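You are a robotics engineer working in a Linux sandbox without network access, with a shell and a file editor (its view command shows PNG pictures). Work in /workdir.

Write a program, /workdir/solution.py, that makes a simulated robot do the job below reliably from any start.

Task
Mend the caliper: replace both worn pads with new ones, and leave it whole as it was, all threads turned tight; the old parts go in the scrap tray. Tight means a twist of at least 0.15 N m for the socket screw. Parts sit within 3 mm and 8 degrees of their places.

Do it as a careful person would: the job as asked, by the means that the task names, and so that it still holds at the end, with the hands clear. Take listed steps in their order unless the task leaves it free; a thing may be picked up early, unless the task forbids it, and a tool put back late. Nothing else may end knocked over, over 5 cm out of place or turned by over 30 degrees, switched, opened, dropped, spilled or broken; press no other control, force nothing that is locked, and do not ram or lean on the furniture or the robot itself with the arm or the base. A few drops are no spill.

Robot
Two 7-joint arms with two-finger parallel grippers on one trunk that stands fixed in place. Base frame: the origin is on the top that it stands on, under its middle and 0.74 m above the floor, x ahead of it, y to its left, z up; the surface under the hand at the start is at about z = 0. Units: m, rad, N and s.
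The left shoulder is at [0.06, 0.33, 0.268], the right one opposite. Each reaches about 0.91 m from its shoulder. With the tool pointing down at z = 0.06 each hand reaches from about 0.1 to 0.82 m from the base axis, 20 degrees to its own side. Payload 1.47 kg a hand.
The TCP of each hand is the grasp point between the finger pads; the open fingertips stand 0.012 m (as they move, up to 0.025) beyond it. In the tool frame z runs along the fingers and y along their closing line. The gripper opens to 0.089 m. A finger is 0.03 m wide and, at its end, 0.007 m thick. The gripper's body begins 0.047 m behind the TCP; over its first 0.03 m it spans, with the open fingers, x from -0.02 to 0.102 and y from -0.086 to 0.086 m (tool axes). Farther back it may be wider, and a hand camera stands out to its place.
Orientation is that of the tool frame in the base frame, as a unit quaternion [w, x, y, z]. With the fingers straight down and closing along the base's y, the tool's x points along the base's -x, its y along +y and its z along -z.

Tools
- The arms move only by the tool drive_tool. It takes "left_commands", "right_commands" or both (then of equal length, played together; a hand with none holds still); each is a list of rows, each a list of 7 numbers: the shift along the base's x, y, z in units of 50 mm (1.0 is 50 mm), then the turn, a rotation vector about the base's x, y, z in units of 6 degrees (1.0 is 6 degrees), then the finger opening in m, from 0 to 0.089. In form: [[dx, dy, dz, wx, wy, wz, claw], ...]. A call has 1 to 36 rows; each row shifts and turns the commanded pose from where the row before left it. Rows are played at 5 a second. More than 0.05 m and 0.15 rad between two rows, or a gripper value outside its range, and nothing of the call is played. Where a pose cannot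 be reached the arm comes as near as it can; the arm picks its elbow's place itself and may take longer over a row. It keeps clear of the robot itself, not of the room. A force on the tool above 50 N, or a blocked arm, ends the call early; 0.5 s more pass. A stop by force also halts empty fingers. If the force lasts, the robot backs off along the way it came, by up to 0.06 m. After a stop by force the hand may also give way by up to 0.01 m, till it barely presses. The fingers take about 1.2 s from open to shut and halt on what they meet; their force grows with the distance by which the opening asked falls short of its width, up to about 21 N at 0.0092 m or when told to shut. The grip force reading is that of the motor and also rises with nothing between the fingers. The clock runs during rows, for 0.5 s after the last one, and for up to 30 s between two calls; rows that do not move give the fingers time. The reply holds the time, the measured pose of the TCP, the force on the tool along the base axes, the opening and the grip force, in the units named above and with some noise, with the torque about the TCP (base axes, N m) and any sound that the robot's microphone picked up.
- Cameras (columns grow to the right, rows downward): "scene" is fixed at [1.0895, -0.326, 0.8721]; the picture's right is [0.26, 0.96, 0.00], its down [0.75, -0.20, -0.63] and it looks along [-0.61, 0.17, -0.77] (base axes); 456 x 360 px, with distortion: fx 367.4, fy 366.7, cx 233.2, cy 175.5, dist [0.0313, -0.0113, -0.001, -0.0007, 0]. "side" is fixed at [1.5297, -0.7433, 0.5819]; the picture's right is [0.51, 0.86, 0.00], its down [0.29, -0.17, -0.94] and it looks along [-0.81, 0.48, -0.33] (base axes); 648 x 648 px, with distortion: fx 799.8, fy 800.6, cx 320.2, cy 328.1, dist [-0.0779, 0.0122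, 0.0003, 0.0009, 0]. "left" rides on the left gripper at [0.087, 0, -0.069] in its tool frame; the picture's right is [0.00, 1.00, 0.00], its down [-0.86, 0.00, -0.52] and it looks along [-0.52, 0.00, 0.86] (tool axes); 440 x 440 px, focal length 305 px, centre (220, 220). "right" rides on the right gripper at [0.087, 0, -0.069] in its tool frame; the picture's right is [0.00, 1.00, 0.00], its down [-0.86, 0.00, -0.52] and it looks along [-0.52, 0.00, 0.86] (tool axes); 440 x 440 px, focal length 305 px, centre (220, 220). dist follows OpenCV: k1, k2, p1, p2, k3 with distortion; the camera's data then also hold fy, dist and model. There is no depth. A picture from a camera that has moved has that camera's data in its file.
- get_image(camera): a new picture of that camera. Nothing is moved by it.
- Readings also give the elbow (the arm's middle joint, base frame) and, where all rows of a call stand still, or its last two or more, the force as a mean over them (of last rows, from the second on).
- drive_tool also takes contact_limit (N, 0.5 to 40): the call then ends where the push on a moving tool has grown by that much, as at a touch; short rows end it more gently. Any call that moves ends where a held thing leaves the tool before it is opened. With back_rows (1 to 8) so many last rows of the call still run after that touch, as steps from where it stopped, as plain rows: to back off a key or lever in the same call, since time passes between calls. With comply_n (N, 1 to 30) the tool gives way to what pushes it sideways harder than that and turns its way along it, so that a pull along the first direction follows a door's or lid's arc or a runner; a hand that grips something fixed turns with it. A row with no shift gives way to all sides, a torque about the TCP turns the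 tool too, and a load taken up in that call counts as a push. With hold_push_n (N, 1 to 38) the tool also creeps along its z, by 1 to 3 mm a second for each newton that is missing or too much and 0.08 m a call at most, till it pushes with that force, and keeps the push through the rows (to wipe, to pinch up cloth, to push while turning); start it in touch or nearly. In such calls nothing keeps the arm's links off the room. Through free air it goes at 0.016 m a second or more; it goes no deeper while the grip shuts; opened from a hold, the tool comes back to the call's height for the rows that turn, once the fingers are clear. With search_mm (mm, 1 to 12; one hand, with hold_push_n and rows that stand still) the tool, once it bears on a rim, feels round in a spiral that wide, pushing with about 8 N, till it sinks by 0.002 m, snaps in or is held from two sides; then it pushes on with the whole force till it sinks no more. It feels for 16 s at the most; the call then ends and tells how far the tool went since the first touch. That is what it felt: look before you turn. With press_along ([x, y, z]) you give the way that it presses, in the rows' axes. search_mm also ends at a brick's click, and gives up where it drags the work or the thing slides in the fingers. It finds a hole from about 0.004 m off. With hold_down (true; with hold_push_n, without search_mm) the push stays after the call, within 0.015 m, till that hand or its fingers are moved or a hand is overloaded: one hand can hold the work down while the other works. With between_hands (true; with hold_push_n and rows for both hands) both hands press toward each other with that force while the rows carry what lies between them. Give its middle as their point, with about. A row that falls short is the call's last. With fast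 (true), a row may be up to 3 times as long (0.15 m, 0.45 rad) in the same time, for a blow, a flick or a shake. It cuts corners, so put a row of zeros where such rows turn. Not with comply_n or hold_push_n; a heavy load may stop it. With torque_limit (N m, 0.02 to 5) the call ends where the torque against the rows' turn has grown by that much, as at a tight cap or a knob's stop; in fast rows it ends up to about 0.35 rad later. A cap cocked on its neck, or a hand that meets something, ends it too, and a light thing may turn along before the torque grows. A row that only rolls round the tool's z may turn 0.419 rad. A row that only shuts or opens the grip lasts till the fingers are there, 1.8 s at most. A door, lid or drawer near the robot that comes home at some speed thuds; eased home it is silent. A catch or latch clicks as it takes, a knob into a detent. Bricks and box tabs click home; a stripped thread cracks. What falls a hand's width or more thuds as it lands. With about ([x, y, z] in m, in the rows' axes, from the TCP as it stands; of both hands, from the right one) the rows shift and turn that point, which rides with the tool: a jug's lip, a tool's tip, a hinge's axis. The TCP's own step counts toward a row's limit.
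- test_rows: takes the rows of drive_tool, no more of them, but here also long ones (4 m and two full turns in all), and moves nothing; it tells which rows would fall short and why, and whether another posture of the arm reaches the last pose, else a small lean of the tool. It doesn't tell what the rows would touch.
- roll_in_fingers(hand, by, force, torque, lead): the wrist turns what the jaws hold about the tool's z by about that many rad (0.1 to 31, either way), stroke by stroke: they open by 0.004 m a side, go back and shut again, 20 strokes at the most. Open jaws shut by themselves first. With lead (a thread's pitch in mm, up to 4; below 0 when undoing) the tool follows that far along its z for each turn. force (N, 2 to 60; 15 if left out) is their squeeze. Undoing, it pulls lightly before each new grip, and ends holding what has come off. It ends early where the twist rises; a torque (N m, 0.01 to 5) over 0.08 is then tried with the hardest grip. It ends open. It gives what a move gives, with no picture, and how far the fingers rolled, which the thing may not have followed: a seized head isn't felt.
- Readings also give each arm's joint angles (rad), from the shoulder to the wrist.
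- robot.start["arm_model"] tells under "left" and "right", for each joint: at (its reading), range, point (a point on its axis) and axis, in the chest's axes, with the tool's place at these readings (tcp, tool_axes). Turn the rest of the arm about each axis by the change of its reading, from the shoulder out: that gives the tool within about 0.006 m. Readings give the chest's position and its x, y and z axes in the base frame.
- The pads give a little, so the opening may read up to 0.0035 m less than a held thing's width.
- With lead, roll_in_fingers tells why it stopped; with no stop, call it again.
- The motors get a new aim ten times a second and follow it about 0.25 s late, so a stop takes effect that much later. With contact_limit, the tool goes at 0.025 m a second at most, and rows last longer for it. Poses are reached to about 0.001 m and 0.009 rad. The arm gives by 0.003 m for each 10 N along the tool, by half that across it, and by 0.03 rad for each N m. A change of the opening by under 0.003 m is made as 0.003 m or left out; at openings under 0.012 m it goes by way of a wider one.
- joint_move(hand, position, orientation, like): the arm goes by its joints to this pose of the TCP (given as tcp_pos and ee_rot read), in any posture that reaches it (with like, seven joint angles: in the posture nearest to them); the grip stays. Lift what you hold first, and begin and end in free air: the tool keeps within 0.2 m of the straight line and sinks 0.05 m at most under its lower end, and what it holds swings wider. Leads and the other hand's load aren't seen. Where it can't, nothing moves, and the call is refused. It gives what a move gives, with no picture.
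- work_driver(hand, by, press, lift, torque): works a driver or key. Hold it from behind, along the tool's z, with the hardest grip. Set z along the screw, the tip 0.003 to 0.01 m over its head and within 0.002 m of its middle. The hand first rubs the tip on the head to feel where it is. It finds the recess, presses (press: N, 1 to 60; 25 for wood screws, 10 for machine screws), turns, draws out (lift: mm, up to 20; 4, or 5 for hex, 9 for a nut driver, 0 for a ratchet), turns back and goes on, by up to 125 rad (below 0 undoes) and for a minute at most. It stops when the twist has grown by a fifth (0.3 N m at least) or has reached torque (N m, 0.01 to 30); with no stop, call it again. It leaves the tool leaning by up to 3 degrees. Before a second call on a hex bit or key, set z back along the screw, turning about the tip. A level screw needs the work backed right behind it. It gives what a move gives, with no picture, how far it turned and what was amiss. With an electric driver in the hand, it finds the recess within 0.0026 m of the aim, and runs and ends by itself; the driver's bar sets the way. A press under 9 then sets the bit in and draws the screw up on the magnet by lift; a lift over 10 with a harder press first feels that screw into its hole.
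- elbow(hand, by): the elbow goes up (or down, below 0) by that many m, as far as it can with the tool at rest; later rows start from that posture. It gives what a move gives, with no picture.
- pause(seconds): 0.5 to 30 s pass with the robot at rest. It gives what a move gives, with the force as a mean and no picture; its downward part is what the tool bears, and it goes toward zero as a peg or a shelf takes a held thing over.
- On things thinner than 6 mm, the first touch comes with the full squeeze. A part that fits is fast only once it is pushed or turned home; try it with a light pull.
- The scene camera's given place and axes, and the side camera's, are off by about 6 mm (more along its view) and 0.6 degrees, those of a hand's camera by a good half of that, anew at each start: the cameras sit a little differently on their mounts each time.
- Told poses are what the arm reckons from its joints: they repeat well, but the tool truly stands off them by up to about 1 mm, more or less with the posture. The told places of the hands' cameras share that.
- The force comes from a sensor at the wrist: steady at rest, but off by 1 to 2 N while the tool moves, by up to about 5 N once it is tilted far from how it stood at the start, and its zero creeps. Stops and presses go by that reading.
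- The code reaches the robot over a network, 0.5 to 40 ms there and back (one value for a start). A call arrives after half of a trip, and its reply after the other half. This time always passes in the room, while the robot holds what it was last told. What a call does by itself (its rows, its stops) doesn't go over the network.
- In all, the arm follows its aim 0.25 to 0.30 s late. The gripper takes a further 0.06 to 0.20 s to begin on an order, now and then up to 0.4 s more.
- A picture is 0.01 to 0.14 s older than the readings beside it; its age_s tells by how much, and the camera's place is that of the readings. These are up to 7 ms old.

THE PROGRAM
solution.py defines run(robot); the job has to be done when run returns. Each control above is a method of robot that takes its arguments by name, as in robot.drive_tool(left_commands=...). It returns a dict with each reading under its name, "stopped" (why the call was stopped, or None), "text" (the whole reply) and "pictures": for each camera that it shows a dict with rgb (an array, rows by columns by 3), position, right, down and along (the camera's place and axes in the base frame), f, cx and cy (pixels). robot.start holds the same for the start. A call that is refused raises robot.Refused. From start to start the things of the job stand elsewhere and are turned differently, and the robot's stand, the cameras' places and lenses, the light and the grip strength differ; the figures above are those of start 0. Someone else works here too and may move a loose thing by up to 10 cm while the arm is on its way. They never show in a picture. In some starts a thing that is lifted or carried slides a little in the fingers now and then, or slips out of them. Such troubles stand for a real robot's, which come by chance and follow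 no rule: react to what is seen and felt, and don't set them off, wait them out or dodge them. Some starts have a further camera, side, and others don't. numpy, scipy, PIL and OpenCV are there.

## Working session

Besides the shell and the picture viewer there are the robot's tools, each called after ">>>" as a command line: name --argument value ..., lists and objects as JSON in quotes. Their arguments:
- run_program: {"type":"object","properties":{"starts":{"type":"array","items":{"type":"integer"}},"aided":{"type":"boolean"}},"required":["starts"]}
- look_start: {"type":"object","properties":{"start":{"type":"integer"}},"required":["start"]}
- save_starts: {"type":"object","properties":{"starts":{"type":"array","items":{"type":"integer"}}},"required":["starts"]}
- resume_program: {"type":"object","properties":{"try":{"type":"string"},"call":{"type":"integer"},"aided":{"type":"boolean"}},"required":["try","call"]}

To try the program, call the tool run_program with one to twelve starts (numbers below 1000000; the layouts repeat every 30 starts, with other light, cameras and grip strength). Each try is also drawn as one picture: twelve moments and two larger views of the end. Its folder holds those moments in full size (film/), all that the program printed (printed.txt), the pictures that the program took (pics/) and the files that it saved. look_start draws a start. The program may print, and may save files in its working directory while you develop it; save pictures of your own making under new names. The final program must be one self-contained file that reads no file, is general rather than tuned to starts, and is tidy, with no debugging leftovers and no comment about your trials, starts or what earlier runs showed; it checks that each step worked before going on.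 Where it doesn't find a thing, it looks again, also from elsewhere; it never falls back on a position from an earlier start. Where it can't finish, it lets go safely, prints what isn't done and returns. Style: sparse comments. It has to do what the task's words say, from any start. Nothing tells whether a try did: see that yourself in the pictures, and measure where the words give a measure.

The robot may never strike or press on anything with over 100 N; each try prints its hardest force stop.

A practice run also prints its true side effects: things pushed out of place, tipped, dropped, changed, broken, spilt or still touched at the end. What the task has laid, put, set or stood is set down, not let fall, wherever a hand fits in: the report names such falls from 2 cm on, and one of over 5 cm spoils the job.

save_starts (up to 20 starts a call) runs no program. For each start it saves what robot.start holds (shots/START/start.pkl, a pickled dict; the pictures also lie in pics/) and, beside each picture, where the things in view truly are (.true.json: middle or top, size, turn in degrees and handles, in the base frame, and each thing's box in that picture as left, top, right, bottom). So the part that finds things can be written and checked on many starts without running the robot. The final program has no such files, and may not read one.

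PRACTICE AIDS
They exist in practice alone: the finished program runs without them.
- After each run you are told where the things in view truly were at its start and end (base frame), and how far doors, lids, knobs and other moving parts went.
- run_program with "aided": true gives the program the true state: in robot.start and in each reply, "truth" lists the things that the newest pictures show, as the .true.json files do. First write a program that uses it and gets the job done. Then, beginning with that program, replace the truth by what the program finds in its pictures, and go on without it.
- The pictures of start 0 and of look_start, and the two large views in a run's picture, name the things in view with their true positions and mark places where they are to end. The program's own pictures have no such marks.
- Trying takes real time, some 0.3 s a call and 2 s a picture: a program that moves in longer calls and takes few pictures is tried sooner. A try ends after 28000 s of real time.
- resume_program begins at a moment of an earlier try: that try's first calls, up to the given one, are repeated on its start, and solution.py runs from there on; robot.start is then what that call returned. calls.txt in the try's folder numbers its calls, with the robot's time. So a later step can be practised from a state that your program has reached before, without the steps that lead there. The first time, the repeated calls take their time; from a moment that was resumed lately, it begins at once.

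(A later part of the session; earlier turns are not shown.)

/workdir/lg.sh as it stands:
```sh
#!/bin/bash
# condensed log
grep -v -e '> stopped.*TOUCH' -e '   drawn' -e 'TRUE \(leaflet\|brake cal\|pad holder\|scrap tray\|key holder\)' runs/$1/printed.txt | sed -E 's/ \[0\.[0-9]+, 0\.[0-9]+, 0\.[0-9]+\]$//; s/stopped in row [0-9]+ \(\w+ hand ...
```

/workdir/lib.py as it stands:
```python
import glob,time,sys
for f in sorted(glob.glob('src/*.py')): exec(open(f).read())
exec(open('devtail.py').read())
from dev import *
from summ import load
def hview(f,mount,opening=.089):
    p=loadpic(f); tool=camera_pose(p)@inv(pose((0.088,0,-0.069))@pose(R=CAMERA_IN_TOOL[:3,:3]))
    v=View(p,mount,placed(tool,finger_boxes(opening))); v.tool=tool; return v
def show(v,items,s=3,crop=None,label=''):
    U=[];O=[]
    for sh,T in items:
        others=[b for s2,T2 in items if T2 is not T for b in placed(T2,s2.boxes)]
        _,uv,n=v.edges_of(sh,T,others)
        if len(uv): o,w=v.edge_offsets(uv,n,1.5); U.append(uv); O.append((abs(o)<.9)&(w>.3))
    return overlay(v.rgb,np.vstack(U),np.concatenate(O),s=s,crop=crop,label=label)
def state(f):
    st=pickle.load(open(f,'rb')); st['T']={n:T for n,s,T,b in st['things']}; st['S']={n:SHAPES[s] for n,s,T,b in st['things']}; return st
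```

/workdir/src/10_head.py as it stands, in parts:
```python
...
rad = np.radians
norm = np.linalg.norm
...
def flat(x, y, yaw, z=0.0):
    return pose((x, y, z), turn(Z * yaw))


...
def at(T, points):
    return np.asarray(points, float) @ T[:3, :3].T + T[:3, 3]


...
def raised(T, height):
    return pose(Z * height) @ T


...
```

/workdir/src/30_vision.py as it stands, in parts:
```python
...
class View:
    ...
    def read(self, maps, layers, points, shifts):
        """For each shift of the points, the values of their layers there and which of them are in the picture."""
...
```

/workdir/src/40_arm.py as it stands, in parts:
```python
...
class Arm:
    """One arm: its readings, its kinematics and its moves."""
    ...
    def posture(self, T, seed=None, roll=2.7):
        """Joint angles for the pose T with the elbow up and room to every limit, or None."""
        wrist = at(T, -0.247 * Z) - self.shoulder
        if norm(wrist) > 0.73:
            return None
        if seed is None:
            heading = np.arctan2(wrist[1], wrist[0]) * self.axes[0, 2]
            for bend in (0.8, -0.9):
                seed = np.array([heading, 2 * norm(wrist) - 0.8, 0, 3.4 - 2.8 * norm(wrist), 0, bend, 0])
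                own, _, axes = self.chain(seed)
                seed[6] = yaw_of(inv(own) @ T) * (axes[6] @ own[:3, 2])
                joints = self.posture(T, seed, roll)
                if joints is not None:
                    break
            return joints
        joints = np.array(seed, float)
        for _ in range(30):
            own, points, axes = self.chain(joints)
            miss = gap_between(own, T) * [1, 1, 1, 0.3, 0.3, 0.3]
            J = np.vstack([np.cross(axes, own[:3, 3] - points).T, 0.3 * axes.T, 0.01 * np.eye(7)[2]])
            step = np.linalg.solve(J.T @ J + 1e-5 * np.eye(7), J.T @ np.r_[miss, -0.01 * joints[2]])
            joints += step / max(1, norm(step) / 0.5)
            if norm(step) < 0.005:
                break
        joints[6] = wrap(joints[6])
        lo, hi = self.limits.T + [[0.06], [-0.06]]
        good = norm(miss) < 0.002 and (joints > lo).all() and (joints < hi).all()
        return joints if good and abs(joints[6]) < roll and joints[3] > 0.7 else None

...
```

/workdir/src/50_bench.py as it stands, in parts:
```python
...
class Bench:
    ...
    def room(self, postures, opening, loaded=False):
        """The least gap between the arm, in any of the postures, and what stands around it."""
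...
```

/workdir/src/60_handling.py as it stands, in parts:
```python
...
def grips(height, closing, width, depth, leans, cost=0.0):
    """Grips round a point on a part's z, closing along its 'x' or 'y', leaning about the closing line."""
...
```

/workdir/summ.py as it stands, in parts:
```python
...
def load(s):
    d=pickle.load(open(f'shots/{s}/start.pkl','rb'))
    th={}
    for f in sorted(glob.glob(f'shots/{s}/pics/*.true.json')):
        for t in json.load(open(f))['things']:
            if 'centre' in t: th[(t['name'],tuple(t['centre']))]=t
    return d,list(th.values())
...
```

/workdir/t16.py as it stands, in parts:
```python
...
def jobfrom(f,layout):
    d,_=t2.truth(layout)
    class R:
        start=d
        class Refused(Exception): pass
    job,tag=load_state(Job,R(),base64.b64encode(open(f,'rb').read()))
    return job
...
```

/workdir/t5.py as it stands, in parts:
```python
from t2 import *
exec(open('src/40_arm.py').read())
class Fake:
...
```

>>> run_program --starts '[134,128]' --aided true

```text
start 134: the program ran to its end; ended at 1231 s after 589 calls; force stops 0; side effects: cal bar is still touched; picture: runs/030_start134/film.png
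truly, at the start (base frame, m): new brake pad middle [0.748, -0.471, 0.04], turned 83.0 degrees; pad spring middle [0.724, -0.2, 0.099], turned 90.0 degrees; new brake pad middle [0.699, -0.465, 0.04], turned 83.0 degrees; pad spring middle [0.676, -0.2, 0.099], turned 90.0 degrees; retaining bar middle [0.7, -0.2, 0.119], turned 90.0 degrees; socket screw middle [0.758, -0.2, 0.114], turned 90.0 degrees; socket screw middle [0.642, -0.2, 0.114], turned 90.0 degrees; worn pad middle [0.722, -0.2, 0.072], turned 90.0 degrees; worn pad middle [0.678, -0.2, 0.072], turned -90.0 degrees; scrap tray top [0.673, 0.07, 0.004], turned 83.0 degrees; hex key middle [0.582, -0.506, 0.054], turned -166.0 degrees; key holder middle [0.573, -0.472, 0.018], turned 104.0 degrees; leaflet middle [0.42, -0.195, 0.133], turned 90.0 degrees; pad holder middle [0.725, -0.469, 0.013], turned 83.0 degrees; scrap tray middle [0.673, 0.07, 0.015], turned 83.0 degrees
truly, at the end (base frame, m): new brake pad middle [0.748, -0.471, 0.04], turned 83.0 degrees; pad spring middle [0.721, -0.201, 0.102], turned 90.0 degrees; new brake pad middle [0.699, -0.465, 0.04], turned 83.0 degrees; pad spring middle [0.673, -0.201, 0.1], turned 90.0 degrees; retaining bar middle [0.696, -0.201, 0.132], turned 90.0 degrees; socket screw middle [0.755, -0.201, 0.126], turned 75.0 degrees; socket screw middle [0.644, -0.204, 0.138], turned 86.0 degrees; worn pad middle [0.721, -0.201, 0.074], turned 90.0 degrees; worn pad middle [0.676, -0.201, 0.073], turned -90.0 degrees; scrap tray top [0.673, 0.07, 0.004], turned 83.0 degrees; brake caliper middle [0.698, -0.201, 0.074], turned 90.0 degrees; leaflet middle [0.42, -0.195, 0.133], turned 90.0 degrees; pad holder middle [0.725, -0.469, 0.013], turned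 83.0 degrees; scrap tray middle [0.673, 0.07, 0.015], turned 83.0 degrees; key holder middle [0.569, -0.469, 0.018], turned 101.0 degrees; hex key middle [0.574, -0.504, 0.054], turned -169.0 degrees
0.013, 0.013, 0.028]
[560 1191s]      TRUE socket screw [0.648, -0.203, 0.123] 85.0 [0.013, 0.013, 0.028]
[567 1201s] spot bar [(0.0, 0.0), (0.21, 0.12), (1.04, 0.61), (0.06, 0.05), (0.18, 0.12), (0.88, 0.48), (1.47, 0.89), (1.46, 0.89), (1.1, 0.64), (1.72, 0.9)]
[578 1218s] spot bar [(0.0, 0.0), (0.45, 0.22), (1.4, 0.84), (1.4, 0.83), (1.65, 0.84)]
[578 1218s] hunt bar 1.6549 0.8391 caliper [ 0.7001 -0.2004  0.1193] [[-0.0, 1.0, 0.02], [-1.0, -0.0, 0.01], [0.01, -0.02, 1.0]]
[578 1218s] take bar 0.024 [ 0.  0. -1.] [ 0.6998 -0.3607  0.    ]
[581 1223s] inspect bar 0.806 [ 0.2 -0.  -0.  -5.2  2.9  0.5]
[584 1228s] gripped 0.024 [-0.1  0.4  0.2  0.2 -5.5 -2.8] [-0.68  0.49  1.75]
[586 1231s]   <drive_tool> stopped in row 4 (right hand): the arm was blocked; the commanded pose
[586 1231s] TROUBLE the arm was stopped: stopped in row 4 (right hand): the arm was blocked; the commanded pose is now the measured one
Traceback (most recent call last):
  File "solution.py", line 1808, in dev_run
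    trace('=====', k, name); _LAST['step'] = k; job.attempt(step); save_state(job, k + 1)
                                                ~~~~~~~~~~~^^^^^^
  File "solution.py", line 1718, in attempt
    return step()
  File "solution.py", line 1659, in set_aside
    self.put(None, self.take(part, lambda: self.free_places(part)), 0.02, 0.008)
                   ~~~~~~~~~^^^^^^^^^^^^^^^^^^^^^^^^^^^^^^^^^^^^^^
  File "solution.py", line 1116, in take
    self.lift(part, grip)
    ~~~~~~~~~^^^^^^^^^^^^
  File "solution.py", line 1151, in lift
    self.check_move()
    ~~~~~~~~~~~~~~~^^
  File "solution.py", line 856, in check_move
    raise Trouble(f'the arm was stopped: {self.arm.stopped}')
<run_path>.Trouble: the arm was stopped: stopped in row 4 (right hand): the arm was blocked; the commanded pose is now the measured one

[587 1231s]      TRUE pad spring [0.721, -0.201, 0.102] 90.0 [0.08, 0.013, 0.018]
[587 1231s]      TRUE pad spring [0.673, -0.201, 0.1] 90.0 [0.08, 0.013, 0.018]
[587 1231s]      TRUE retaining bar [0.696, -0.201, 0.132] 90.0 [0.024, 0.142, 0.02]
[587 1231s]      TRUE socket screw [0.755, -0.201, 0.126] 75.0 [0.013, 0.013, 0.028]
[587 1231s]      TRUE socket screw [0.644, -0.204, 0.138] 86.0 [0.013, 0.013, 0.028]
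[587 1231s]      TRUE worn pad [0.721, -0.201, 0.074] 90.0 [0.104, 0.01, 0.068]
[587 1231s]      TRUE worn pad [0.676, -0.201, 0.073] -90.0 [0.104, 0.01, 0.068]
[587 1231s]      TRUE brake caliper [0.698, -0.201, 0.074] 90.0 [0.164, 0.152, 0.084]

start 128: the program ran to its end; ended at 786 s after 424 calls; force stops 0; side effects: none; picture: runs/030_start128/film.png
truly, at the start (base frame, m): new brake pad middle [0.806, -0.334, 0.04], turned 167.0 degrees; pad spring middle [0.583, -0.124, 0.099], turned 135.0 degrees; new brake pad middle [0.795, -0.382, 0.04], turned 167.0 degrees; pad spring middle [0.549, -0.158, 0.099], turned 135.0 degrees; retaining bar middle [0.566, -0.141, 0.119], turned 135.0 degrees; socket screw middle [0.607, -0.1, 0.114], turned 135.0 degrees; socket screw middle [0.525, -0.182, 0.114], turned 135.0 degrees; worn pad middle [0.582, -0.125, 0.072], turned 135.0 degrees; worn pad middle [0.55, -0.157, 0.072], turned -45.0 degrees; scrap tray top [0.344, -0.03, 0.004], turned 170.0 degrees; leaflet middle [0.393, -0.462, 0.133], turned 141.0 degrees; scrap tray middle [0.344, -0.03, 0.015], turned 170.0 degrees; brake caliper middle [0.566, -0.141, 0.072], turned 135.0 degrees; hex key middle [0.637, -0.441, 0.054], turned -123.0 degrees; key holder middle [0.608, -0.422, 0.018], turned 147.0 degrees
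truly, at the end (base frame, m): new brake pad middle [0.579, -0.127, 0.072], turned 135.0 degrees; pad spring middle [0.582, -0.123, 0.099], turned 135.0 degrees; new brake pad middle [0.553, -0.155, 0.072], turned -45.0 degrees; pad spring middle [0.549, -0.158, 0.099], turned 135.0 degrees; retaining bar middle [0.566, -0.141, 0.119], turned 135.0 degrees; socket screw middle [0.607, -0.1, 0.114], turned -27.0 degrees; socket screw middle [0.525, -0.182, 0.114], turned -67.0 degrees; worn pad middle [0.308, -0.023, 0.009], turned -100.0 degrees; worn pad middle [0.373, -0.034, 0.009], turned 80.0 degrees; scrap tray top [0.344, -0.03, 0.004], turned 170.0 degrees; hex key middle [0.634, -0.441, 0.054], turned -122.0 degrees; key holder middle [0.606, -0.42, 0.018], turned 147.0 degrees; leaflet middle [0.393, -0.462, 0.133], turned 141.0 degrees; pad holder middle [0.8, -0.358, 0.013], turned 167.0 degrees; brake caliper middle [0.566, -0.141, 0.072], turned 135.0 degrees
38 10.1691] [-0.1 -0.2 -0.6]
[380 680s] stroke [0.0911 0.2331 6.1689] [-1.6 -1.3  3.9] [-0.05  0.06  0.03] [-0.103  2.62 ] None
[381 682s]   drawn [-0.3035 -0.1163  9.1701] [-0.6 -0.3 -0.5]
[383 689s] stroke [-0.1059  0.0865  5.0701] [-1.5 -0.6  3.8] [0.01 0.11 0.03] [-0.051  2.625] None
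[384 690s]   drawn [ 0.0993 -0.1623  7.572 ] [-0.3 -0.4 -0.5]
[386 698s] stroke [-0.2027 -0.061   4.172 ] [-1.7 -0.5  3.7] [0.   0.04 0.01] [-0.019  2.627] None
[387 699s]   drawn [-0.4038 -0.4597  6.472 ] [-0.4 -0.5 -0.8]
[389 707s] stroke [-0.0996 -0.0635  3.072 ] [-1.1 -0.9  3.8] [-0.03  0.08  0.02] [0.    2.623] None
[390 708s]   drawn [-0.5035 -0.1163  5.5701] [-0.1 -0.1 -0.6]
[392 715s] stroke [ 0.1909 -0.1667  1.9689] [-1.7 -0.4  3.8] [0.04 0.04 0.01] [0.01  2.627] None
[393 716s]   drawn [-0.4074  0.131   4.2689] [-0.3  0.  -0.2]
[395 724s] stroke [-0.2017  0.0384  0.672 ] [-1.1 -0.8  3.8] [-0.06  0.07  0.01] [0.023 2.628] None
[396 725s]   drawn [-0.2573  0.0884  3.3696] [-0.3 -0.2 -0.5]
[399 738s] stroke [ 0.1014  0.0358 -0.328 ] [-1.3 -0.4  4. ] [-0.07  0.05  0.01] [0.023 2.623] None
[400 739s]   drawn [-0.6449 -0.07    2.3732] [-0.2 -0.2 -0.3]
[402 747s]   <drive_tool> stopped in row 19 (right hand): the torque grew by the amount asked; t
[402 747s] stroke [-0.1933 -0.5706 -0.6316] [-0.6  0.   0.2] [ 0.02 -0.1  -0.01] [ 0.126 -0.682] stopped in row 19 (right hand): the torque grew by the amount asked; t
[403 748s] tighten 0.22 -0.0006
[404 750s] tighten 0.33 -0.0006
[405 751s] tighten 0.41 -0.0006
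[406 752s] eased [-0.04  0.06  0.06]
[410 760s]      TRUE socket screw [0.525, -0.182, 0.114] -67.0 [0.013, 0.013, 0.028]
[410 760s]      TRUE hex key [0.548, -0.16, 0.199] 47.0 [0.07, 0.018, 0.095]
[410 760s] gauge key 0.6667 [ 0.4 -0.   0.4 -0.8 -6.5  0.2] 0.0179 False
[412 764s] felt -0.0008 [-0.68 -0.46  3.09]
[414 768s] felt 0.0004 [-0.75 -0.37  1.91]
[415 770s] STATE 15
[415 770s] ===== 15 put the key back
[418 776s]      TRUE hex key [0.632, -0.437, 0.102] -123.0 [0.07, 0.018, 0.095]
[418 776s] gauge key 0.7831 [ 0.5  0.5 -0.5 -0.1 -4.8 -1.8] 0.0179 False
[418 776s] locate holder 0.8584 [ 2.6 -1.9  0.3 -0.3  0.1  3.8]
[420 782s]   <drive_tool> stopped in row 23 (right hand): TOUCH
[420 782s] lowered key 0.0004 stopped in row 23 (right hand): TOUCHu [-0.5 -0.1  1. ] [0.5 0.1 0.4 0.3 1.1 2. ]
[421 782s]      TRUE hex key [0.636, -0.439, 0.054] -123.0 [0.07, 0.018, 0.095]
[421 782s] locate holder 0.8182 [ 0.2  0.2  0.2 -1.4  0.5  4.5]
[423 785s] STATE 16
ALL DONE
```

```bash
cd /workdir && ./lg.sh 030_start134 130 | sed -n 19,135p
```

```text
[21 27s] ===== 0 undo screw 1
[21 27s] take key 0.018 [-0.34 0. -0.94] [ 0.5815 -0.5056 0.006 ]
[24 35s] locate holder 0.7583 [ 0.2 0.1 0.2 0.3 0.3 -0.8]
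[24 35s] inspect key 0.76 [ 0.2 0.4 0.1 4.2 -1.4 0.4]
[26 36s] locate holder 0.7192 [ 0. 0.1 0.1 0.2 0.3 -0.6]
[26 36s] inspect key 0.704 [ 0.4 0.1 0. 1.1 -3.7 -0.3]
[29 42s] gripped 0.018 [ 0.8 0. -0.2 0.2 -1.4 -2.9] [0.11 0.16 0.47]
[33 48s] TRUE hex key [0.725, -0.199, 0.197] 130.0
[33 48s] gauge key 0.7833 [-0.3 -0.3 1.1 3.3 12. 3.5] 0.018 True
[35 52s] felt 0.0005 [-1.23 -0.15 3.64]
[37 56s] felt 0.0003 [-0.64 -0.03 2.22]
[40 62s] stroke [-0.0025 1.0031 0.0038] [-0.7 0.1 5.1] [-0.06 0.05 -0.03] [ 0.604 -1.028] None
[43 71s] stroke [-0.3706 0.7623 0.1016] [ 0.5 -0.3 4.1] [-0.13 0. -0.01] [ 0.567 -1.044] None
[46 80s] stroke [0.0159 0.7902 0.5993] [-0.6 -0.4 5. ] [-0.11 0.06 -0.01] [ 0.539 -1.047] None
[49 90s] stroke [-0.4131 0.4018 0.7994] [-0.8 -0.9 6.1] [-0.25 0.01 -0.04] [ 0.515 -1.056] None
[52 99s] stroke [-0.2787 0.6775 0.8955] [2. 0. 3.5] [-0.23 -0.11 -0.01] [ 0.494 -1.065] None
[55 108s] stroke [-0.9841 1.5902 5.6993] [-1.3 0.5 4.6] [-0.01 0.09 -0.02] [ 0.48 -1.063] None
[59 114s] TRUE socket screw [0.758, -0.2, 0.116] 138.0
[59 114s] TRUE hex key [0.725, -0.2, 0.198] 130.0
[59 114s] gauge wide 0 0.6393 0.7966 [ 1. -0.9 1.2 -19.5 -13.6 3.5]
[59 114s] gauge key 0.7966 [-1.3 -0.2 1.2 2. 23.7 3.4] 0.018 False
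[59 114s] SLID
[61 118s] felt 0.0008 [-1.01 -0.2 3.45]
[63 122s] felt 0.0021 [-0.57 -0.05 2.63]
[66 128s] stroke [0.4429 1.7464 1.591 ] [-0.9 1.6 4.5] [ 0.17 0.08 -0.01] [ 0.576 -1.019] None
[69 138s] stroke [-0.2464 1.1908 1.5894] [0.3 1.3 2.6] [ 0.07 -0.02 -0.01] [ 0.539 -1.028] None
[72 147s] stroke [-0.0143 1.0557 1.9895] [-0.6 0.1 3.8] [-0.02 0.07 -0.01] [ 0.517 -1.04 ] None
[75 156s] stroke [-0.406 0.6839 1.9902] [ 1.1 -0.8 4.2] [-0.12 -0.11 -0.01] [ 0.494 -1.051] None
[78 165s] stroke [-0.7778 0.5023 4.8888] [ 0.3 -0.2 3.7] [-0.14 -0.09 -0.04] [ 0.473 -1.052] None
[81 174s] stroke [-1.9009 1.3665 7.091 ] [-0.2 0.7 4.7] [ 0.03 -0.02 -0.02] [ 0.457 -1.056] None
[85 180s] TRUE socket screw [0.758, -0.2, 0.117] 130.0
[85 180s] TRUE hex key [0.724, -0.2, 0.198] 130.0
[85 180s] gauge key 0.7966 [-1.5 0.1 1.3 -1. 23.5 -1.8] 0.018 True
[87 184s] felt -0.0003 [-1.06 -0.16 3.27]
[89 188s] felt 0.0033 [-0.82 0.05 2.76]
[92 194s] stroke [-1.1572 1.2627 2.5839] [-1.5 0.4 4.6] [ 0.02 0.11 -0.02] [ 0.543 -1.026] None
[95 204s] stroke [-1.3639 1.3755 2.9847] [-0.6 -0.1 4.2] [-0.06 0.05 -0.02] [ 0.52 -1.044] None
[98 213s] stroke [-1.2471 1.1957 3.2818] [-0.4 0.8 4.5] [-0.05 -0.11 -0.05] [ 0.49 -1.047] None
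[101 222s] stroke [-1.0266 1.6282 3.2831] [-0.4 0.2 4.3] [-0.03 -0.06 -0.03] [ 0.475 -1.051] None
[104 231s] stroke [-1.7811 1.4201 3.3823] [-0.2 -0.4 4. ] [-0.03 -0.05 -0.02] [ 0.461 -1.059] None
[107 240s] stroke [-1.7332 1.3118 4.182 ] [ 1.7 0.5 -0.1] [-0.05 -0.22 -0.02] [ 0.442 -1.059] None
[110 249s] stroke [-2.7481 2.5912 8.2849] [-2.2 0. 5.6] [-0.02 0.15 -0.01] [ 0.436 -1.061] None
[114 256s] TRUE socket screw [0.758, -0.2, 0.119] -167.0
[114 256s] TRUE hex key [0.725, -0.2, 0.199] 130.0
[114 256s] gauge key 0.7931 [-0.8 0.1 1.8 -0.9 15. -1.8] 0.018 True
[116 259s] TRUE hex key [0.58, -0.507, 0.103] -166.0
[116 259s] gauge wide 0 0.6724 0.7797 [-0.3 0.2 1.4 3.8 -1.1 -0.4]
[116 259s] gauge key 0.7797 [ 0.3 -0.3 1.4 -3.4 1.9 -0.3] 0.018 True
[116 259s] locate holder 0.8023 [ -0.6 -0.1 -0. -0.9 -0.8 -10.1]
[122 269s] lowered key -0.0007 T [-0.7 0. 0.8] [ 0.6 -0.3 -0.7 -2. 3.7 3.3]
[123 269s] TRUE hex key [0.58, -0.506, 0.054] -167.0
[123 269s] locate holder 0.7701 [-0.8 -0.3 -0.1 -0.8 0.3 -6. ]
[125 272s] take key 0.018 [-0.34 0. -0.94] [ 0.5813 -0.5059 0.0056]
[127 277s] TRUE hex key [0.579, -0.507, 0.054] -167.0
[127 277s] locate holder 0.7585 [ 0.1 0.1 0.1 1. -1.4 -0.5]
[127 277s] inspect key 0.688 [ 0.1 0.2 0.1 1.9 -1.2 -2.9]
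[129 279s] locate holder 0.6907 [ 0.2 -0. -0. 0.5 -0.9 1.3]
[129 279s] inspect key 0.6696 [-0.5 1.3 0.1 14.5 4.5 0.7]
[132 283s] gripped 0.018 [ 0. 0.4 -0.4 -0.1 -7. -2.8] [-0.48 0.1 0.38]
[136 289s] TRUE hex key [0.724, -0.197, 0.198] 130.0
[136 289s] gauge wide 0 0.5167 0.7321 [ 0.1 0.2 0.7 -39.1 -29.3 -0.4]
[136 289s] gauge key 0.7321 [ 0.1 -0.2 0.7 2.8 48.8 -0.2] 0.018 False
[136 289s] SLID
[138 293s] felt 0.0004 [-1.43 0.02 3.62]
[140 297s] felt 0.0046 [-1.25 0.15 3.14]
[143 303s] stroke [ 0.1412 -0.2167 4.1442] [-0.4 0. 4.3] [-0.07 -0.09 -0.04] [ 0.552 -1.019] None
[146 312s] stroke [-0.3016 -0.0091 4.464 ] [ 0.3 0. -0.5] [-0.13 -0.16 -0.03] [ 0.511 -1.019] None
[149 321s] stroke [-0.2168 -0.1032 5.3618] [ 1.5 -0.2 0.1] [-0.08 -0.2 0. ] [ 0.489 -1.033] None
[152 330s] stroke [-1.1798 0.893 8.982 ] [-1.7 0.9 4. ] [-0.01 0.03 -0.04] [ 0.466 -1.031] None
[156 337s] TRUE socket screw [0.758, -0.2, 0.119] -102.0
[156 337s] gauge key 0.75 [-0.7 0.2 0.7 -1.7 6.2 -1.1] 0.018 False
[158 341s] felt 0.0002 [-1.39 0.08 3.73]
[160 344s] felt 0.0048 [-1.15 0.3 2.88]
[163 351s] stroke [0.3375 3.0709 4.729 ] [-0.2 2.3 4. ] [ 0.07 -0.06 -0.04] [ 0.536 -1.019] None
[166 361s] stroke [-0.3335 1.5987 5.1446] [-1. 2.1 3.6] [ 0.01 -0.02 -0.05] [ 0.503 -1.03 ] None
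[169 370s] stroke [-0.0845 1.6487 5.7147] [-0.1 2.3 3.6] [ 0.06 -0.1 -0.04] [ 0.482 -1.047] None
[172 379s] stroke [0.0492 1.4419 5.5412] [-0.4 1.8 4.1] [ 0.04 -0.05 -0.04] [ 0.456 -1.047] None
[175 389s] stroke [-0.339 1.7071 5.7397] [-0.1 1.4 4.6] [-0.03 -0.09 -0.04] [ 0.442 -1.049] None
[178 398s] stroke [-0.569 1.5883 9.2352] [-0.8 0.7 5.2] [-0.1 -0.04 -0.04] [ 0.428 -1.051] None
[182 405s] TRUE socket screw [0.758, -0.2, 0.12] -2.0
[182 405s] gauge key 0.6545 [-2.7 0.1 1. -1.8 33.8 -0.1] 0.018 False
[182 405s] SLID
[184 408s] TRUE hex key [0.578, -0.506, 0.102] -167.0
[184 408s] gauge key 0.6607 [ 0.9 0.1 0.4 -0.5 -13.4 -0.3] 0.018 True
[184 408s] locate holder 0.7742 [ 0.1 0.8 -0.1 -1. 0.1 1.1]
[188 416s] lowered key 0.0011 T [-0.7 0.4 1.5] [-0.2 0.2 1.1 0.9 -2.3 -1.5]
[189 416s] TRUE hex key [0.578, -0.506, 0.054] -167.0
[189 416s] locate holder 0.7907 [ -1.1 -0.5 -0.1 -0.9 0.3 -11.6]
[191 419s] take key 0.018 [-0.34 0. -0.94] [ 0.58 -0.5049 0.0073]
[193 425s] locate holder 0.75 [-0.1 -0.4 0.2 2.3 -1.5 -1.8]
[193 425s] inspect key 0.792 [-0.8 -0. -0.1 2.8 -2. 4.4]
[195 426s] locate holder 0.7745 [-0. 0. -0.2 2. -0.7 -0.1]
[195 426s] inspect key 0.7419 [-0.1 0.6 -0.1 6.2 1.2 0.1]
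[197 430s] gripped 0.018 [-0.1 -0.2 0.2 1. -3.4 -0.3] [-0.53 0.56 0.88]
[201 436s] gauge key 0.8095 [-0.6 -0.4 0.2 1.2 6.2 -0.4] 0.018 False
[204 440s] TRUE hex key [0.577, -0.506, 0.101] -168.0
[204 440s] gauge key 0.8525 [ 0.2 -0.3 -0.3 0.6 -0.1 -0.7] 0.018 False
[204 440s] locate holder 0.7765 [-0.4 0.4 -0. -0.9 -0.4 -7.6]
[206 446s] lowered key 0.0009 T [-0.9 0.5 1.4] [-0. -0. 0.9 -1.6 2. -3.2]
[207 446s] TRUE hex key [0.577, -0.506, 0.054] -168.0
[207 446s] locate holder 0.7356 [-0.3 -0.6 0.1 -1. 0.8 -4.4]
[209 448s] take key 0.018 [-0.34 0. -0.94] [ 0.5777 -0.5056 0.007 ]
[211 454s] TRUE hex key [0.578, -0.504, 0.054] -169.0
[211 454s] locate holder 0.5769 [ 2.2 5.2 0.1 -0. 1.2 -5.4]
[211 454s] inspect key 0.8618 [-0.3 -0.1 0.3 -2.1 6.2 -2.5]
[213 455s] locate holder 0.4657 [-0.3 0.2 -0.4 -0.4 0.4 -0.4]
[213 455s] searched holder 0.4363 [-0.3 0.2 -0.2 -0.5 0.4 -1.3]
[216 459s] searched holder 0.5323 [-2.1 -0.3 -0.3 -1. 2.3 29.3]
[218 465s] searched holder 0.663 [-2.9 -0.7 0. 0.2 -2.1 0.6]
[218 465s] inspect key 0.5478 [ -0.5 -1.7 -0.4 -18.5 -8.3 1.2]
[222 473s] gripped 0.018 [ 0.6 -0.1 -0.2 0.6 3.8 -3.7] [-0.56 0.27 0.9 ]
[226 479s] TRUE hex key [0.728, -0.201, 0.197] 130.0
[226 479s] gauge wide 0 0.4918 0.8906 [ 2. -1.8 -0.2 19.3 14.9 -2.1]
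[226 479s] gauge key 0.8906 [ -2.6 -0.4 -0.2 -1. -24.4 -2.1] 0.018 False
[226 479s] SLID
[228 483s] felt 0.0011 [-1.49 0.14 3.08]
[230 487s] felt 0.0061 [-0.99 0.3 2.44]
```

```bash
cd /workdir && ./lg.sh 030_start134 130 | sed -n 136,245p | grep -v -e 'locate holder' -e 'inspect key' -e 'TRUE \(worn\|pad spr\|new\)'
```

```text
[233 493s] stroke [-1.0289 3.7036 6.1743] [-1.8 3.4 4.5] [ 0.17 -0.01 -0.05] [ 0.595 -1.058] None
[236 504s] stroke [ 0.9124 -0.3092 10.8431] [-1.8 -0.3 5.6] [-0.2 -0.01 -0.05] [ 0.557 -1.061] None
[240 510s] TRUE socket screw [0.758, -0.2, 0.121] 120.0
[240 510s] gauge key 0.875 [-0.3 0.1 1.2 0.8 10.2 1.8] 0.018 False
[242 514s] felt 0.0 [-1.48 0.26 2.63]
[244 518s] felt 0.0066 [-1.25 0.36 2.45]
[247 524s] stroke [ 0.2582 0.6669 10.9511] [-1.2 0.9 4.1] [-0.05 -0.07 -0.05] [ 0.604 -1.042] None
[248 526s] TROUBLE a screw could not be turned out
[251 530s] TRUE socket screw [0.758, -0.2, 0.121] 122.0
[251 530s] TRUE hex key [0.575, -0.501, 0.102] -168.0
[251 530s] gauge key 0.8 [-0. 0.1 1.1 0.8 4.9 2.4] 0.018 False
[253 537s] lowered key -0.0007 T [-0.9 0.4 1.4] [ 0.1 -0.1 -0.7 1.8 1.4 0.5]
[254 537s] TRUE hex key [0.575, -0.503, 0.054] -168.0
[256 540s] take key 0.018 [-0.34 0. -0.94] [ 0.5762 -0.5028 0.0058]
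[263 551s] gripped 0.018 [-0.3 0.1 -0.5 4.5 -1.7 0.9] [-0.59 0.29 0.8 ]
[267 557s] gauge key 0.7903 [-0.9 -0.3 0.2 3.2 8.6 0. ] 0.018 False
[269 561s] felt 0.0009 [-1.08 0.32 3.58]
[271 565s] felt 0.0067 [-1. 0.17 2.27]
[274 571s] stroke [-0.0282 0.5341 8.9255] [-0.9 0.2 4.2] [-0.09 0.03 -0.03] [ 0.579 -1.033] None
[277 580s] stroke [-0.0819 0.3997 6.8262] [0.7 0.1 4. ] [-0.11 -0.14 -0.04] [ 0.55 -1.047] None
[280 589s] stroke [-0.2895 0.1947 7.127 ] [ 0.9 -0.6 3.6] [-0.18 -0.12 -0.02] [ 0.522 -1.054] None
[283 598s] stroke [-0.5932 -0.0072 7.1263] [ 0. -1.2 4.1] [-0.2 -0.07 -0.03] [ 0.501 -1.059] None
[287 602s] TRUE socket screw [0.758, -0.2, 0.122] 60.0
[287 602s] TRUE hex key [0.726, -0.2, 0.198] -110.0
[287 602s] gauge key 0.7797 [-1.5 -0.1 1.5 1.3 19.5 0.7] 0.018 False
[287 602s] SLID
[289 606s] felt 0.0015 [-0.88 0.03 3.31]
[291 610s] felt 0.0078 [-0.7 0.1 2.5]
[292 612s] STATE 1
[292 612s] ===== 1 undo screw 2
[295 618s] TRUE hex key [0.674, -0.199, 0.198] 73.0
[295 618s] gauge key 0.8448 [-0.4 -0. 1.6 0.8 3.2 2.1] 0.018 False
[295 618s] SLID
[297 622s] felt 0.0015 [-0.76 0.06 2.95]
[299 626s] felt 0.0009 [-0.15 0. 0.37]
[302 635s] stroke [-1.7971 1.1358 0.6743] [-2.3 -0.4 3.8] [-0.06 0.11 -0.01] [ 0.604 -2.042] None
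[305 650s] stroke [-1.452 0.9793 1.4742] [-2.6 0.1 4.2] [-0.03 0.13 -0.02] [ 0.569 -2.053] None
[308 665s] stroke [-1.7089 0.6327 4.0698] [-1.9 -0.5 3.9] [-0.13 0.07 -0.02] [ 0.534 -2.07 ] None
[311 680s] stroke [-1.1811 0.7686 2.271 ] [-2. -1.5 4.1] [-0.26 0.08 -0.02] [ 0.518 -2.075] None
[314 695s] stroke [-1.2838 0.412 2.9752] [-1.9 -1.4 3.8] [-0.19 0.05 -0.02] [ 0.508 -2.07 ] None
[317 710s] stroke [-1.0983 0.3368 3.6759] [-1. -1.7 4.6] [-0.27 0. -0.01] [ 0.497 -2.075] None
[320 725s] stroke [-0.9885 0.7694 3.9727] [-1.1 -2.1 4.6] [-0.23 0.01 -0.01] [ 0.494 -2.079] None
[323 740s] stroke [-1.2377 0.8234 5.1713] [0.2 0.4 3.3] [-0.12 -0.09 0. ] [ 0.475 -2.084] None
[326 756s] stroke [-0.8454 0.3863 5.1727] [-1.2 -2.1 5.7] [-0.3 0. -0.01] [ 0.476 -2.087] None
[329 770s] stroke [-1.3377 0.9234 8.1713] [-0.7 -0.3 4. ] [-0.15 0.02 0.01] [ 0.461 -2.086] None
[332 785s] stroke [-1.5911 0.6739 5.8747] [-1.4 0. 4.8] [-0.12 0.03 -0.01] [ 0.454 -2.087] None
[335 800s] stroke [-1.7324 1.0096 8.373 ] [-1.7 0. 4.8] [-0.16 0.07 -0.01] [ 0.443 -2.089] None
[338 815s] stroke [-1.7808 1.0071 8.6715] [-1.3 0.5 3.1] [-0.11 0.04 0. ] [ 0.44 -2.091] None
[341 830s] stroke [-1.9047 1.0434 8.17 ] [-1.3 -0.3 3.4] [-0.11 0.04 0. ] [ 0.438 -2.1 ] None
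[345 835s] TRUE socket screw [0.642, -0.2, 0.12] 2.0
[345 835s] TRUE hex key [0.676, -0.202, 0.198] -61.0
[345 835s] gauge key 0.7333 [-1. 0.2 1.1 -1.6 20.9 -2.4] 0.018 False
[347 839s] felt 0.0004 [-0.34 0.48 2.13]
[349 843s] felt 0.0065 [-0.16 0.36 1.66]
[352 858s] stroke [-1.1937 0.7042 6.5625] [-1.2 -0.6 4.4] [-0.2 0.07 0.01] [ 0.112 -2.197] None
[355 872s] stroke [-0.874 0.5962 7.0618] [-1.2 -0.9 4. ] [-0.21 0.04 -0.01] [ 0.178 -2.182] None
[358 888s] stroke [-0.6998 0.7669 7.6639] [-1. -0.5 5.4] [-0.28 0.02 0.02] [ 0.264 -2.155] None
[362 892s] TRUE socket screw [0.642, -0.2, 0.122] -167.0
[362 892s] TRUE hex key [0.675, -0.201, 0.198] -48.0
[362 892s] gauge key 0.5806 [ 3.1 0.3 1.8 -1.7 -41.9 -3.9] 0.018 False
[362 892s] SLID
[364 896s] felt 0.0019 [-0.21 0.59 2.6 ]
[366 900s] felt 0.0078 [-0.15 0.58 2.58]
[367 902s] STATE 2
[367 902s] ===== 2 put the key down
[370 905s] TRUE socket screw [0.642, -0.2, 0.122] -166.0
[370 905s] TRUE hex key [0.575, -0.503, 0.104] -169.0
[370 905s] gauge key 0.6129 [ 0.9 -0.1 1.2 0.6 -11.5 3.1] 0.018 False
[373 912s] lowered key -0.0008 None [-1.1 1.2 4.7] [ 0. -0.5 -0.8 3.1 6.4 0.4]
[374 912s] TRUE hex key [0.575, -0.504, 0.054] -169.0
[376 915s] STATE 3
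[376 915s] ===== 3 take off the bar
[376 915s] take bar 0.024 [ 0. 0. -1.] [ 0.7003 -0.3598 0. ]
[379 920s] TRUE hex key [0.574, -0.504, 0.054] -169.0
[379 920s] inspect bar 0.8963 [ 0.3 0. 0.2 -0. -1.5 0.3]
[382 924s] gripped 0.024 [ 0.1 0.3 -0.4 -3.3 -0.2 -0.4] [0.07 0.41 1.3 ]
[384 928s] <drive_tool> stopped in row 4 (right hand): the held thing left the tool; the comma
[384 928s] TROUBLE the bar has slipped out of the fingers
[387 932s] TRUE socket screw [0.758, -0.201, 0.122] 64.0
[387 932s] TRUE socket screw [0.642, -0.201, 0.122] -130.0
[394 942s] spot bar [(0.0, 0.0), (0.19, 0.12), (1.03, 0.61), (0.23, 0.16), (0.2, 0.14), (0.86, 0.49), (1.46, 0.89), (1.44, 0.88), 
[405 959s] spot bar [(0.0, 0.0), (0.55, 0.32), (1.4, 0.86), (1.67, 0.86)]
[405 959s] hunt bar 1.6655 0.8568 caliper [ 0.7 -0.2 0.1187] [[-0.0, 1.0, 0.01], [-1.0, -0.0, 0.0], [0.0, -0.01, 1.0]]
[405 959s] take bar 0.024 [ 0. 0. -1.] [ 0.7001 -0.3602 0. ]
[408 964s] inspect bar 0.7832 [ 0.4 0.6 0.2 1.1 -2.3 -4.5]
[411 969s] gripped 0.024 [-0.2 -0.4 -0.6 2. 0.4 1.6] [0.25 0.57 1.32]
[413 972s] <drive_tool> stopped in row 4 (right hand): the held thing left the tool; the comma
[413 972s] TROUBLE the bar has slipped out of the fingers
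[416 976s] TRUE retaining bar [0.699, -0.2, 0.119] 90.0
[416 976s] TRUE socket screw [0.758, -0.2, 0.122] 69.0
[416 976s] TRUE socket screw [0.642, -0.2, 0.122] -153.0
[423 986s] spot bar [(0.0, 0.0), (0.22, 0.14), (1.0, 0.57), (0.08, 0.06), (0.19, 0.12), (0.87, 0.49), (1.39, 0.82), (1.43, 0.86), 
[433 999s] spot bar [(0.0, 0.0), (0.49, 0.2), (1.39, 0.85), (1.63, 0.82)]
[433 999s] hunt bar 1.6339 0.8193 caliper [ 0.6992 -0.1997 0.1189] [[0.0, 1.0, 0.01], [-1.0, 0.0, 0.0], [0.0, -0.01, 1.0]]
[433 999s] take bar 0.024 [ 0. 0. -1.] [ 0.6999 -0.3606 0. ]
```

View /workdir/runs/030_start134/film.png

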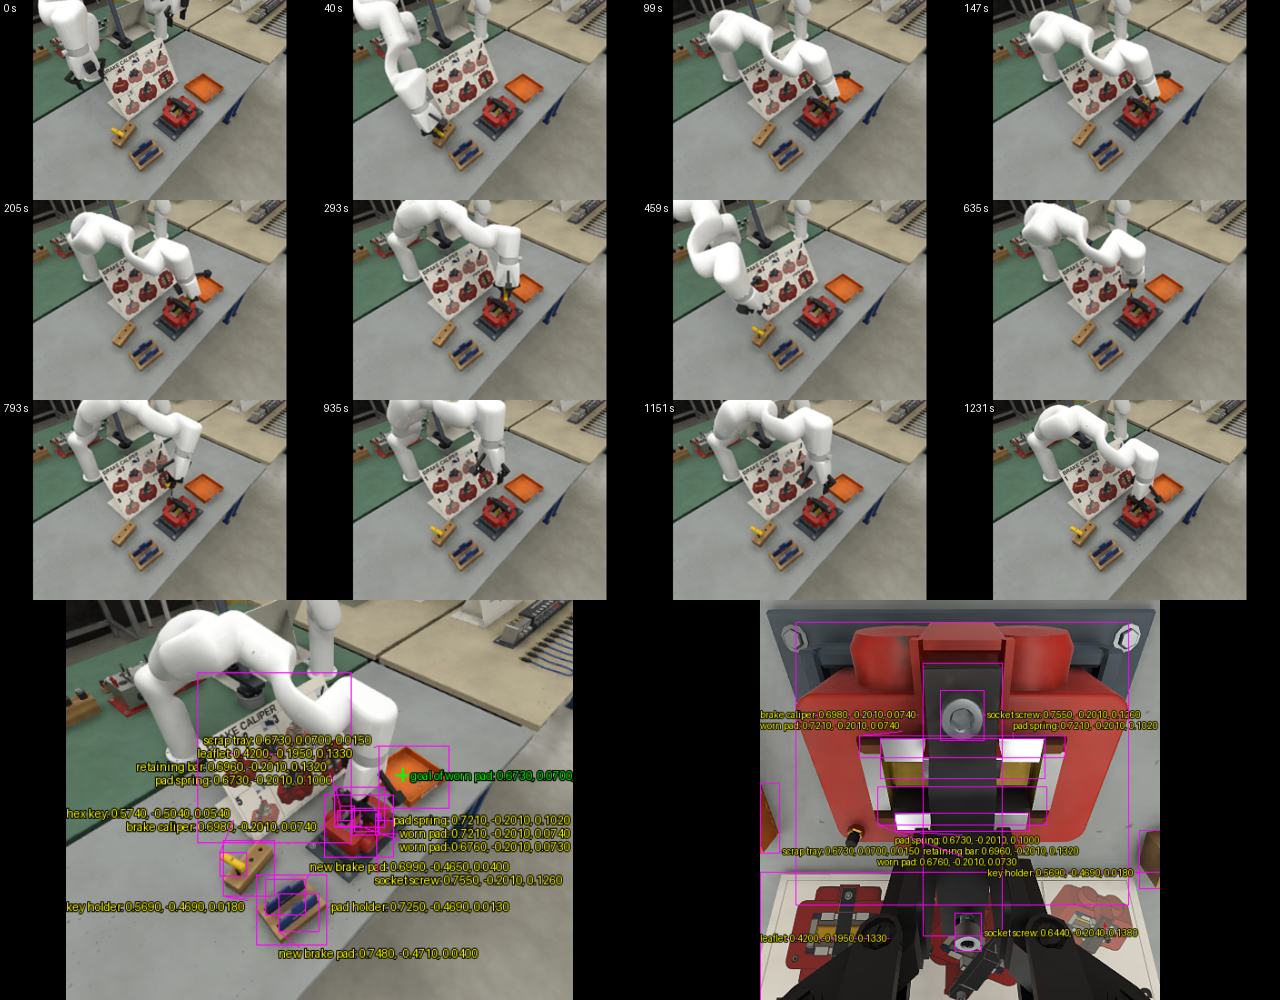

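```bash
cd /workdir && grep -e drawn runs/030_start134/printed.txt | head -24; cat > t24.py <<'E'
from t16 import *
import inspect
job=jobfrom('runs/030_start134/state_021.pkl',14); arm=job.arm
print(arm.shoulder, arm.limits)
src=open('src/40_arm.py').read()
for lim in (0.7,0.6,0.52):
    ns=dict(globals()); exec(src.replace('joints[3] > 0.7','joints[3] > %g'%lim).replace('> 0.73','> 0.76'),ns); Arm.posture=ns['Arm'].posture
    for depth in (16,26,36):
        out=[]
        for lean in (0,6,10,12,15,20):
            best=0
            for g in grips(85,'y',18,depth,(lean,))[:2]:
                head=job.head(-1); good=[]
                for yaw in np.arange(72)*rad(5):
                    ps=[arm.posture(flat(*head[:2],yaw,head[2]+h)@g.tool,roll=2.73) for h in (0,.014)]
                    good.append(all(p is not None for p in ps) and job.room(ps[:1],.018)>.008)
                best=max(best,max(len(list(itertools.takewhile(bool,good[k:]+good[:k]))) for k in range(72)))
            out.append((lean,(best-1)*5))
        print(lim,depth,out)
E
python3 t24.py; for s in 0 1 2 3 4 5 6 7 8 9 10 11 12 13 14 15 16 17 18 19 20 21 22 23 24 25 26 27 28 29; do python3 - <<E
import json,glob
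for f in glob.glob('shots/$s/pics/*scene.true.json'):
    d=json.load(open(f)); d=d if isinstance(d,list) else d.get('things',d)
    print($s,[(t.get('centre') or t.get('middle'),t.get('yaw',t.get('turn'))) for t in d if t['name'] in('retaining bar',)],end='; ')
E
done
```

```text
[38 57s]   drawn [-5.7748 -0.2454  0.7967] [ 0.1  0.2 -0.5]
[41 63s]   drawn [-0.6529 -0.1395  0.695 ] [-0.7  0.7 -1. ]
[44 72s]   drawn [-0.7225  0.8412  1.1001] [ 0.   0.2 -0.6]
[47 82s]   drawn [-0.9774  1.0313  1.6967] [-0.4  0.   0.1]
[50 91s]   drawn [-0.9314  0.9125  1.5   ] [-0.1  0.2 -0.5]
[53 100s]   drawn [-2.0774  1.8313  1.7967] [-0.2  0.3 -0.4]
[64 123s]   drawn [-5.6745 -0.1683  2.4886] [ 0.1 -0.1 -0.1]
[67 130s]   drawn [-0.6028  0.3949  3.4902] [-0.6  0.   0. ]
[70 139s]   drawn [-0.7917 -0.3726  5.0886] [ 0.1  0.1 -0.4]
[73 148s]   drawn [-1.7713  0.285   3.0921] [ 0.1 -0.2 -0.3]
[76 157s]   drawn [-1.7845  0.4852  3.4898] [-0.1  0.1 -0.1]
[79 166s]   drawn [-2.1495  0.8315  4.5901] [ 0.   0.3 -0.3]
[90 189s]   drawn [-7.4719  0.4019  3.4819] [-0.3  0.  -0.2]
[93 196s]   drawn [-0.384   0.3746  4.8826] [-0.4  0.4  0.3]
[96 205s]   drawn [-1.5935 -0.4411  3.9839] [-0.3  0.4 -0.2]
[99 214s]   drawn [-0.7332  0.1118  4.482 ] [-0.2  0.3 -0.3]
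[102 223s]   drawn [-1.8245  0.1697  4.6831] [-0.7 -0.1 -0.5]
[105 232s]   drawn [-1.9894  1.6746  4.5828] [-0.3  0.  -0.3]
[108 242s]   drawn [-2.2332  1.6118  8.682 ] [-0.4  0.3 -0.6]
[141 298s]   drawn [-5.4306 -2.0318  4.9692] [-0.3  0.4  0. ]
[144 304s]   drawn [-0.5828 -0.8274  5.2887] [-0.6  0.3 -0.4]
[147 313s]   drawn [-0.7558  0.1824  9.9706] [-0.3  0.3 -0.2]
[150 323s]   drawn [-1.4979  0.6807  9.6811] [-0.5  0.4  0.2]
[161 346s]   drawn [-5.7398  1.7336  5.2574] [-0.8  0.3  0. ]
[ 0.0599 -0.3301  0.2682] [[-3.0543  3.0543]
 [-2.0246  2.0595]
 [-3.0543  3.0543]
 [-0.0524  3.1591]
 [-3.0543  3.0543]
 [-1.6581  3.1067]
 [-3.0543  3.0543]]
0.7 16 [(0, 85), (6, 85), (10, 80), (12, 75), (15, 75), (20, 75)]
0.7 26 [(0, 90), (6, 90), (10, 80), (12, 80), (15, 80), (20, 75)]
0.7 36 [(0, 90), (6, 95), (10, 85), (12, 80), (15, 80), (20, 80)]
0.6 16 [(0, 90), (6, 85), (10, 80), (12, 75), (15, 75), (20, 80)]
0.6 26 [(0, 90), (6, 95), (10, 80), (12, 80), (15, 80), (20, 80)]
0.6 36 [(0, 90), (6, 95), (10, 85), (12, 85), (15, 85), (20, 85)]
0.52 16 [(0, 90), (6, 85), (10, 80), (12, 75), (15, 75), (20, 80)]
0.52 26 [(0, 90), (6, 95), (10, 80), (12, 80), (15, 80), (20, 80)]
0.52 36 [(0, 90), (6, 95), (10, 85), (12, 85), (15, 85), (20, 85)]
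0 [([0.566, -0.141, 0.119], 135.0)]; 1 [([0.283, -0.424, 0.119], -45.0)]; 2 [([0.283, 0.424, 0.119], -135.0)]; 3 [([0.566, -0.141, 0.119], 135.0)]; 4 [([0.495, 0.212, 0.119], 45.0)]; 5 [([0.566, -0.141, 0.119], 135.0)]; 6 [([0.566, -0.141, 0.119], 135.0)]; 7 [([0.495, 0.212, 0.119], 45.0)]; 8 [([0.566, -0.141, 0.119], 135.0)]; 9 [([0.566, -0.141, 0.119], 135.0)]; 10 [([0.566, -0.141, 0.119], 135.0)]; 11 [([0.566, -0.141, 0.119], 135.0)]; 12 [([0.495, -0.212, 0.119], 135.0)]; 13 [([0.283, 0.424, 0.119], -135.0)]; 14 [([0.7, -0.2, 0.119], 90.0)]; 15 [([0.566, 0.142, 0.119], 45.0)]; 16 [([0.495, 0.212, 0.119], 45.0)]; 17 [([0.495, 0.212, 0.119], 45.0)]; 18 [([0.495, -0.212, 0.119], 135.0)]; 19 [([0.566, -0.141, 0.119], 135.0)]; 20 [([0.566, 0.142, 0.119], 45.0)]; 21 [([0.283, 0.424, 0.119], -135.0)]; 22 [([0.283, -0.424, 0.119], -45.0)]; 23 [([0.566, -0.141, 0.119], 135.0)]; 24 [([0.283, 0.424, 0.119], -135.0)]; 25 [([0.495, -0.141, 0.119], 135.0)]; 26 [([0.283, 0.424, 0.119], -135.0)]; 27 [([0.495, -0.141, 0.119], 135.0)]; 28 [([0.283, 0.424, 0.119], -135.0)]; 29 [([0.7, -0.2, 0.119], 90.0)]; 
```

```bash
cd /workdir && cat > t25.py <<'E'
from t16 import *
job=jobfrom('runs/030_start134/state_021.pkl',14); arm=job.arm
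head=job.head(-1); print(head)
for lean in (0,10,20):
  g=grips(85,'y',18,16,(lean,))[0]
  for yaw in range(0,360,30):
    T=flat(*head[:2],rad(yaw),head[2])@g.tool
    ps=[arm.posture(raised(T,h),roll=2.73) for h in (0,.014,.03)]
    print(lean,yaw,round(norm(at(T,-0.247*Z)-arm.shoulder),3),[None if p is None else round(float(p[3]),2) for p in ps], ps[0] is not None and (np.round(ps[0],2), round(job.room(ps[:1],.018),4)))
E
python3 t25.py
```

```text
[ 0.7578 -0.2001  0.128 ]
0 0 0.738 [None, None, None] False
0 30 0.738 [None, None, None] False
0 60 0.738 [None, None, None] False
0 90 0.738 [None, None, None] False
0 120 0.738 [None, None, None] False
0 150 0.738 [None, None, None] False
0 180 0.738 [None, None, None] False
0 210 0.738 [None, None, None] False
0 240 0.738 [None, None, None] False
0 270 0.738 [None, None, None] False
0 300 0.738 [None, None, None] False
0 330 0.738 [None, None, None] False
10 0 0.697 [1.18, 1.13, 1.06] (array([ 0.51,  0.55,  0.  ,  1.18, -0.09,  1.26, -2.62]), np.float64(0.0573))
10 30 0.698 [None, None, None] False
10 60 0.711 [1.91, 1.88, 1.83] (array([0.19, 0.01, 0.  , 1.91, 0.15, 1.11, 2.22]), np.float64(0.0574))
10 90 0.731 [None, None, None] False
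10 120 0.752 [None, None, None] False
10 150 0.769 [None, None, None] False
10 180 0.778 [None, None, None] False
10 210 0.776 [None, None, None] False
10 240 0.765 [None, None, None] False
10 270 0.746 [None, None, None] False
10 300 0.724 [None, None, None] False
10 330 0.706 [None, None, None] False
20 0 0.654 [1.54, 1.51, 1.47] (array([ 0.53,  0.39,  0.  ,  1.54, -0.22,  0.93, -2.5 ]), np.float64(0.0575))
20 30 0.658 [None, None, None] False
20 60 0.684 [2.09, 2.07, 2.03] (array([ 0.12, -0.07,  0.  ,  2.09,  0.35,  0.93,  2.04]), np.float64(0.0573))
20 90 0.724 [1.74, 1.7, None] (array([-0.12,  0.19, -0.  ,  1.74,  0.36,  1.28,  1.33]), np.float64(0.0575))
20 120 0.766 [None, None, None] False
20 150 0.799 [None, None, None] False
20 180 0.815 [None, None, None] False
20 210 0.812 [None, None, None] False
20 240 0.79 [None, None, None] False
20 270 0.754 [None, None, None] False
20 300 0.712 [None, None, None] False
20 330 0.675 [None, None, None] False
```

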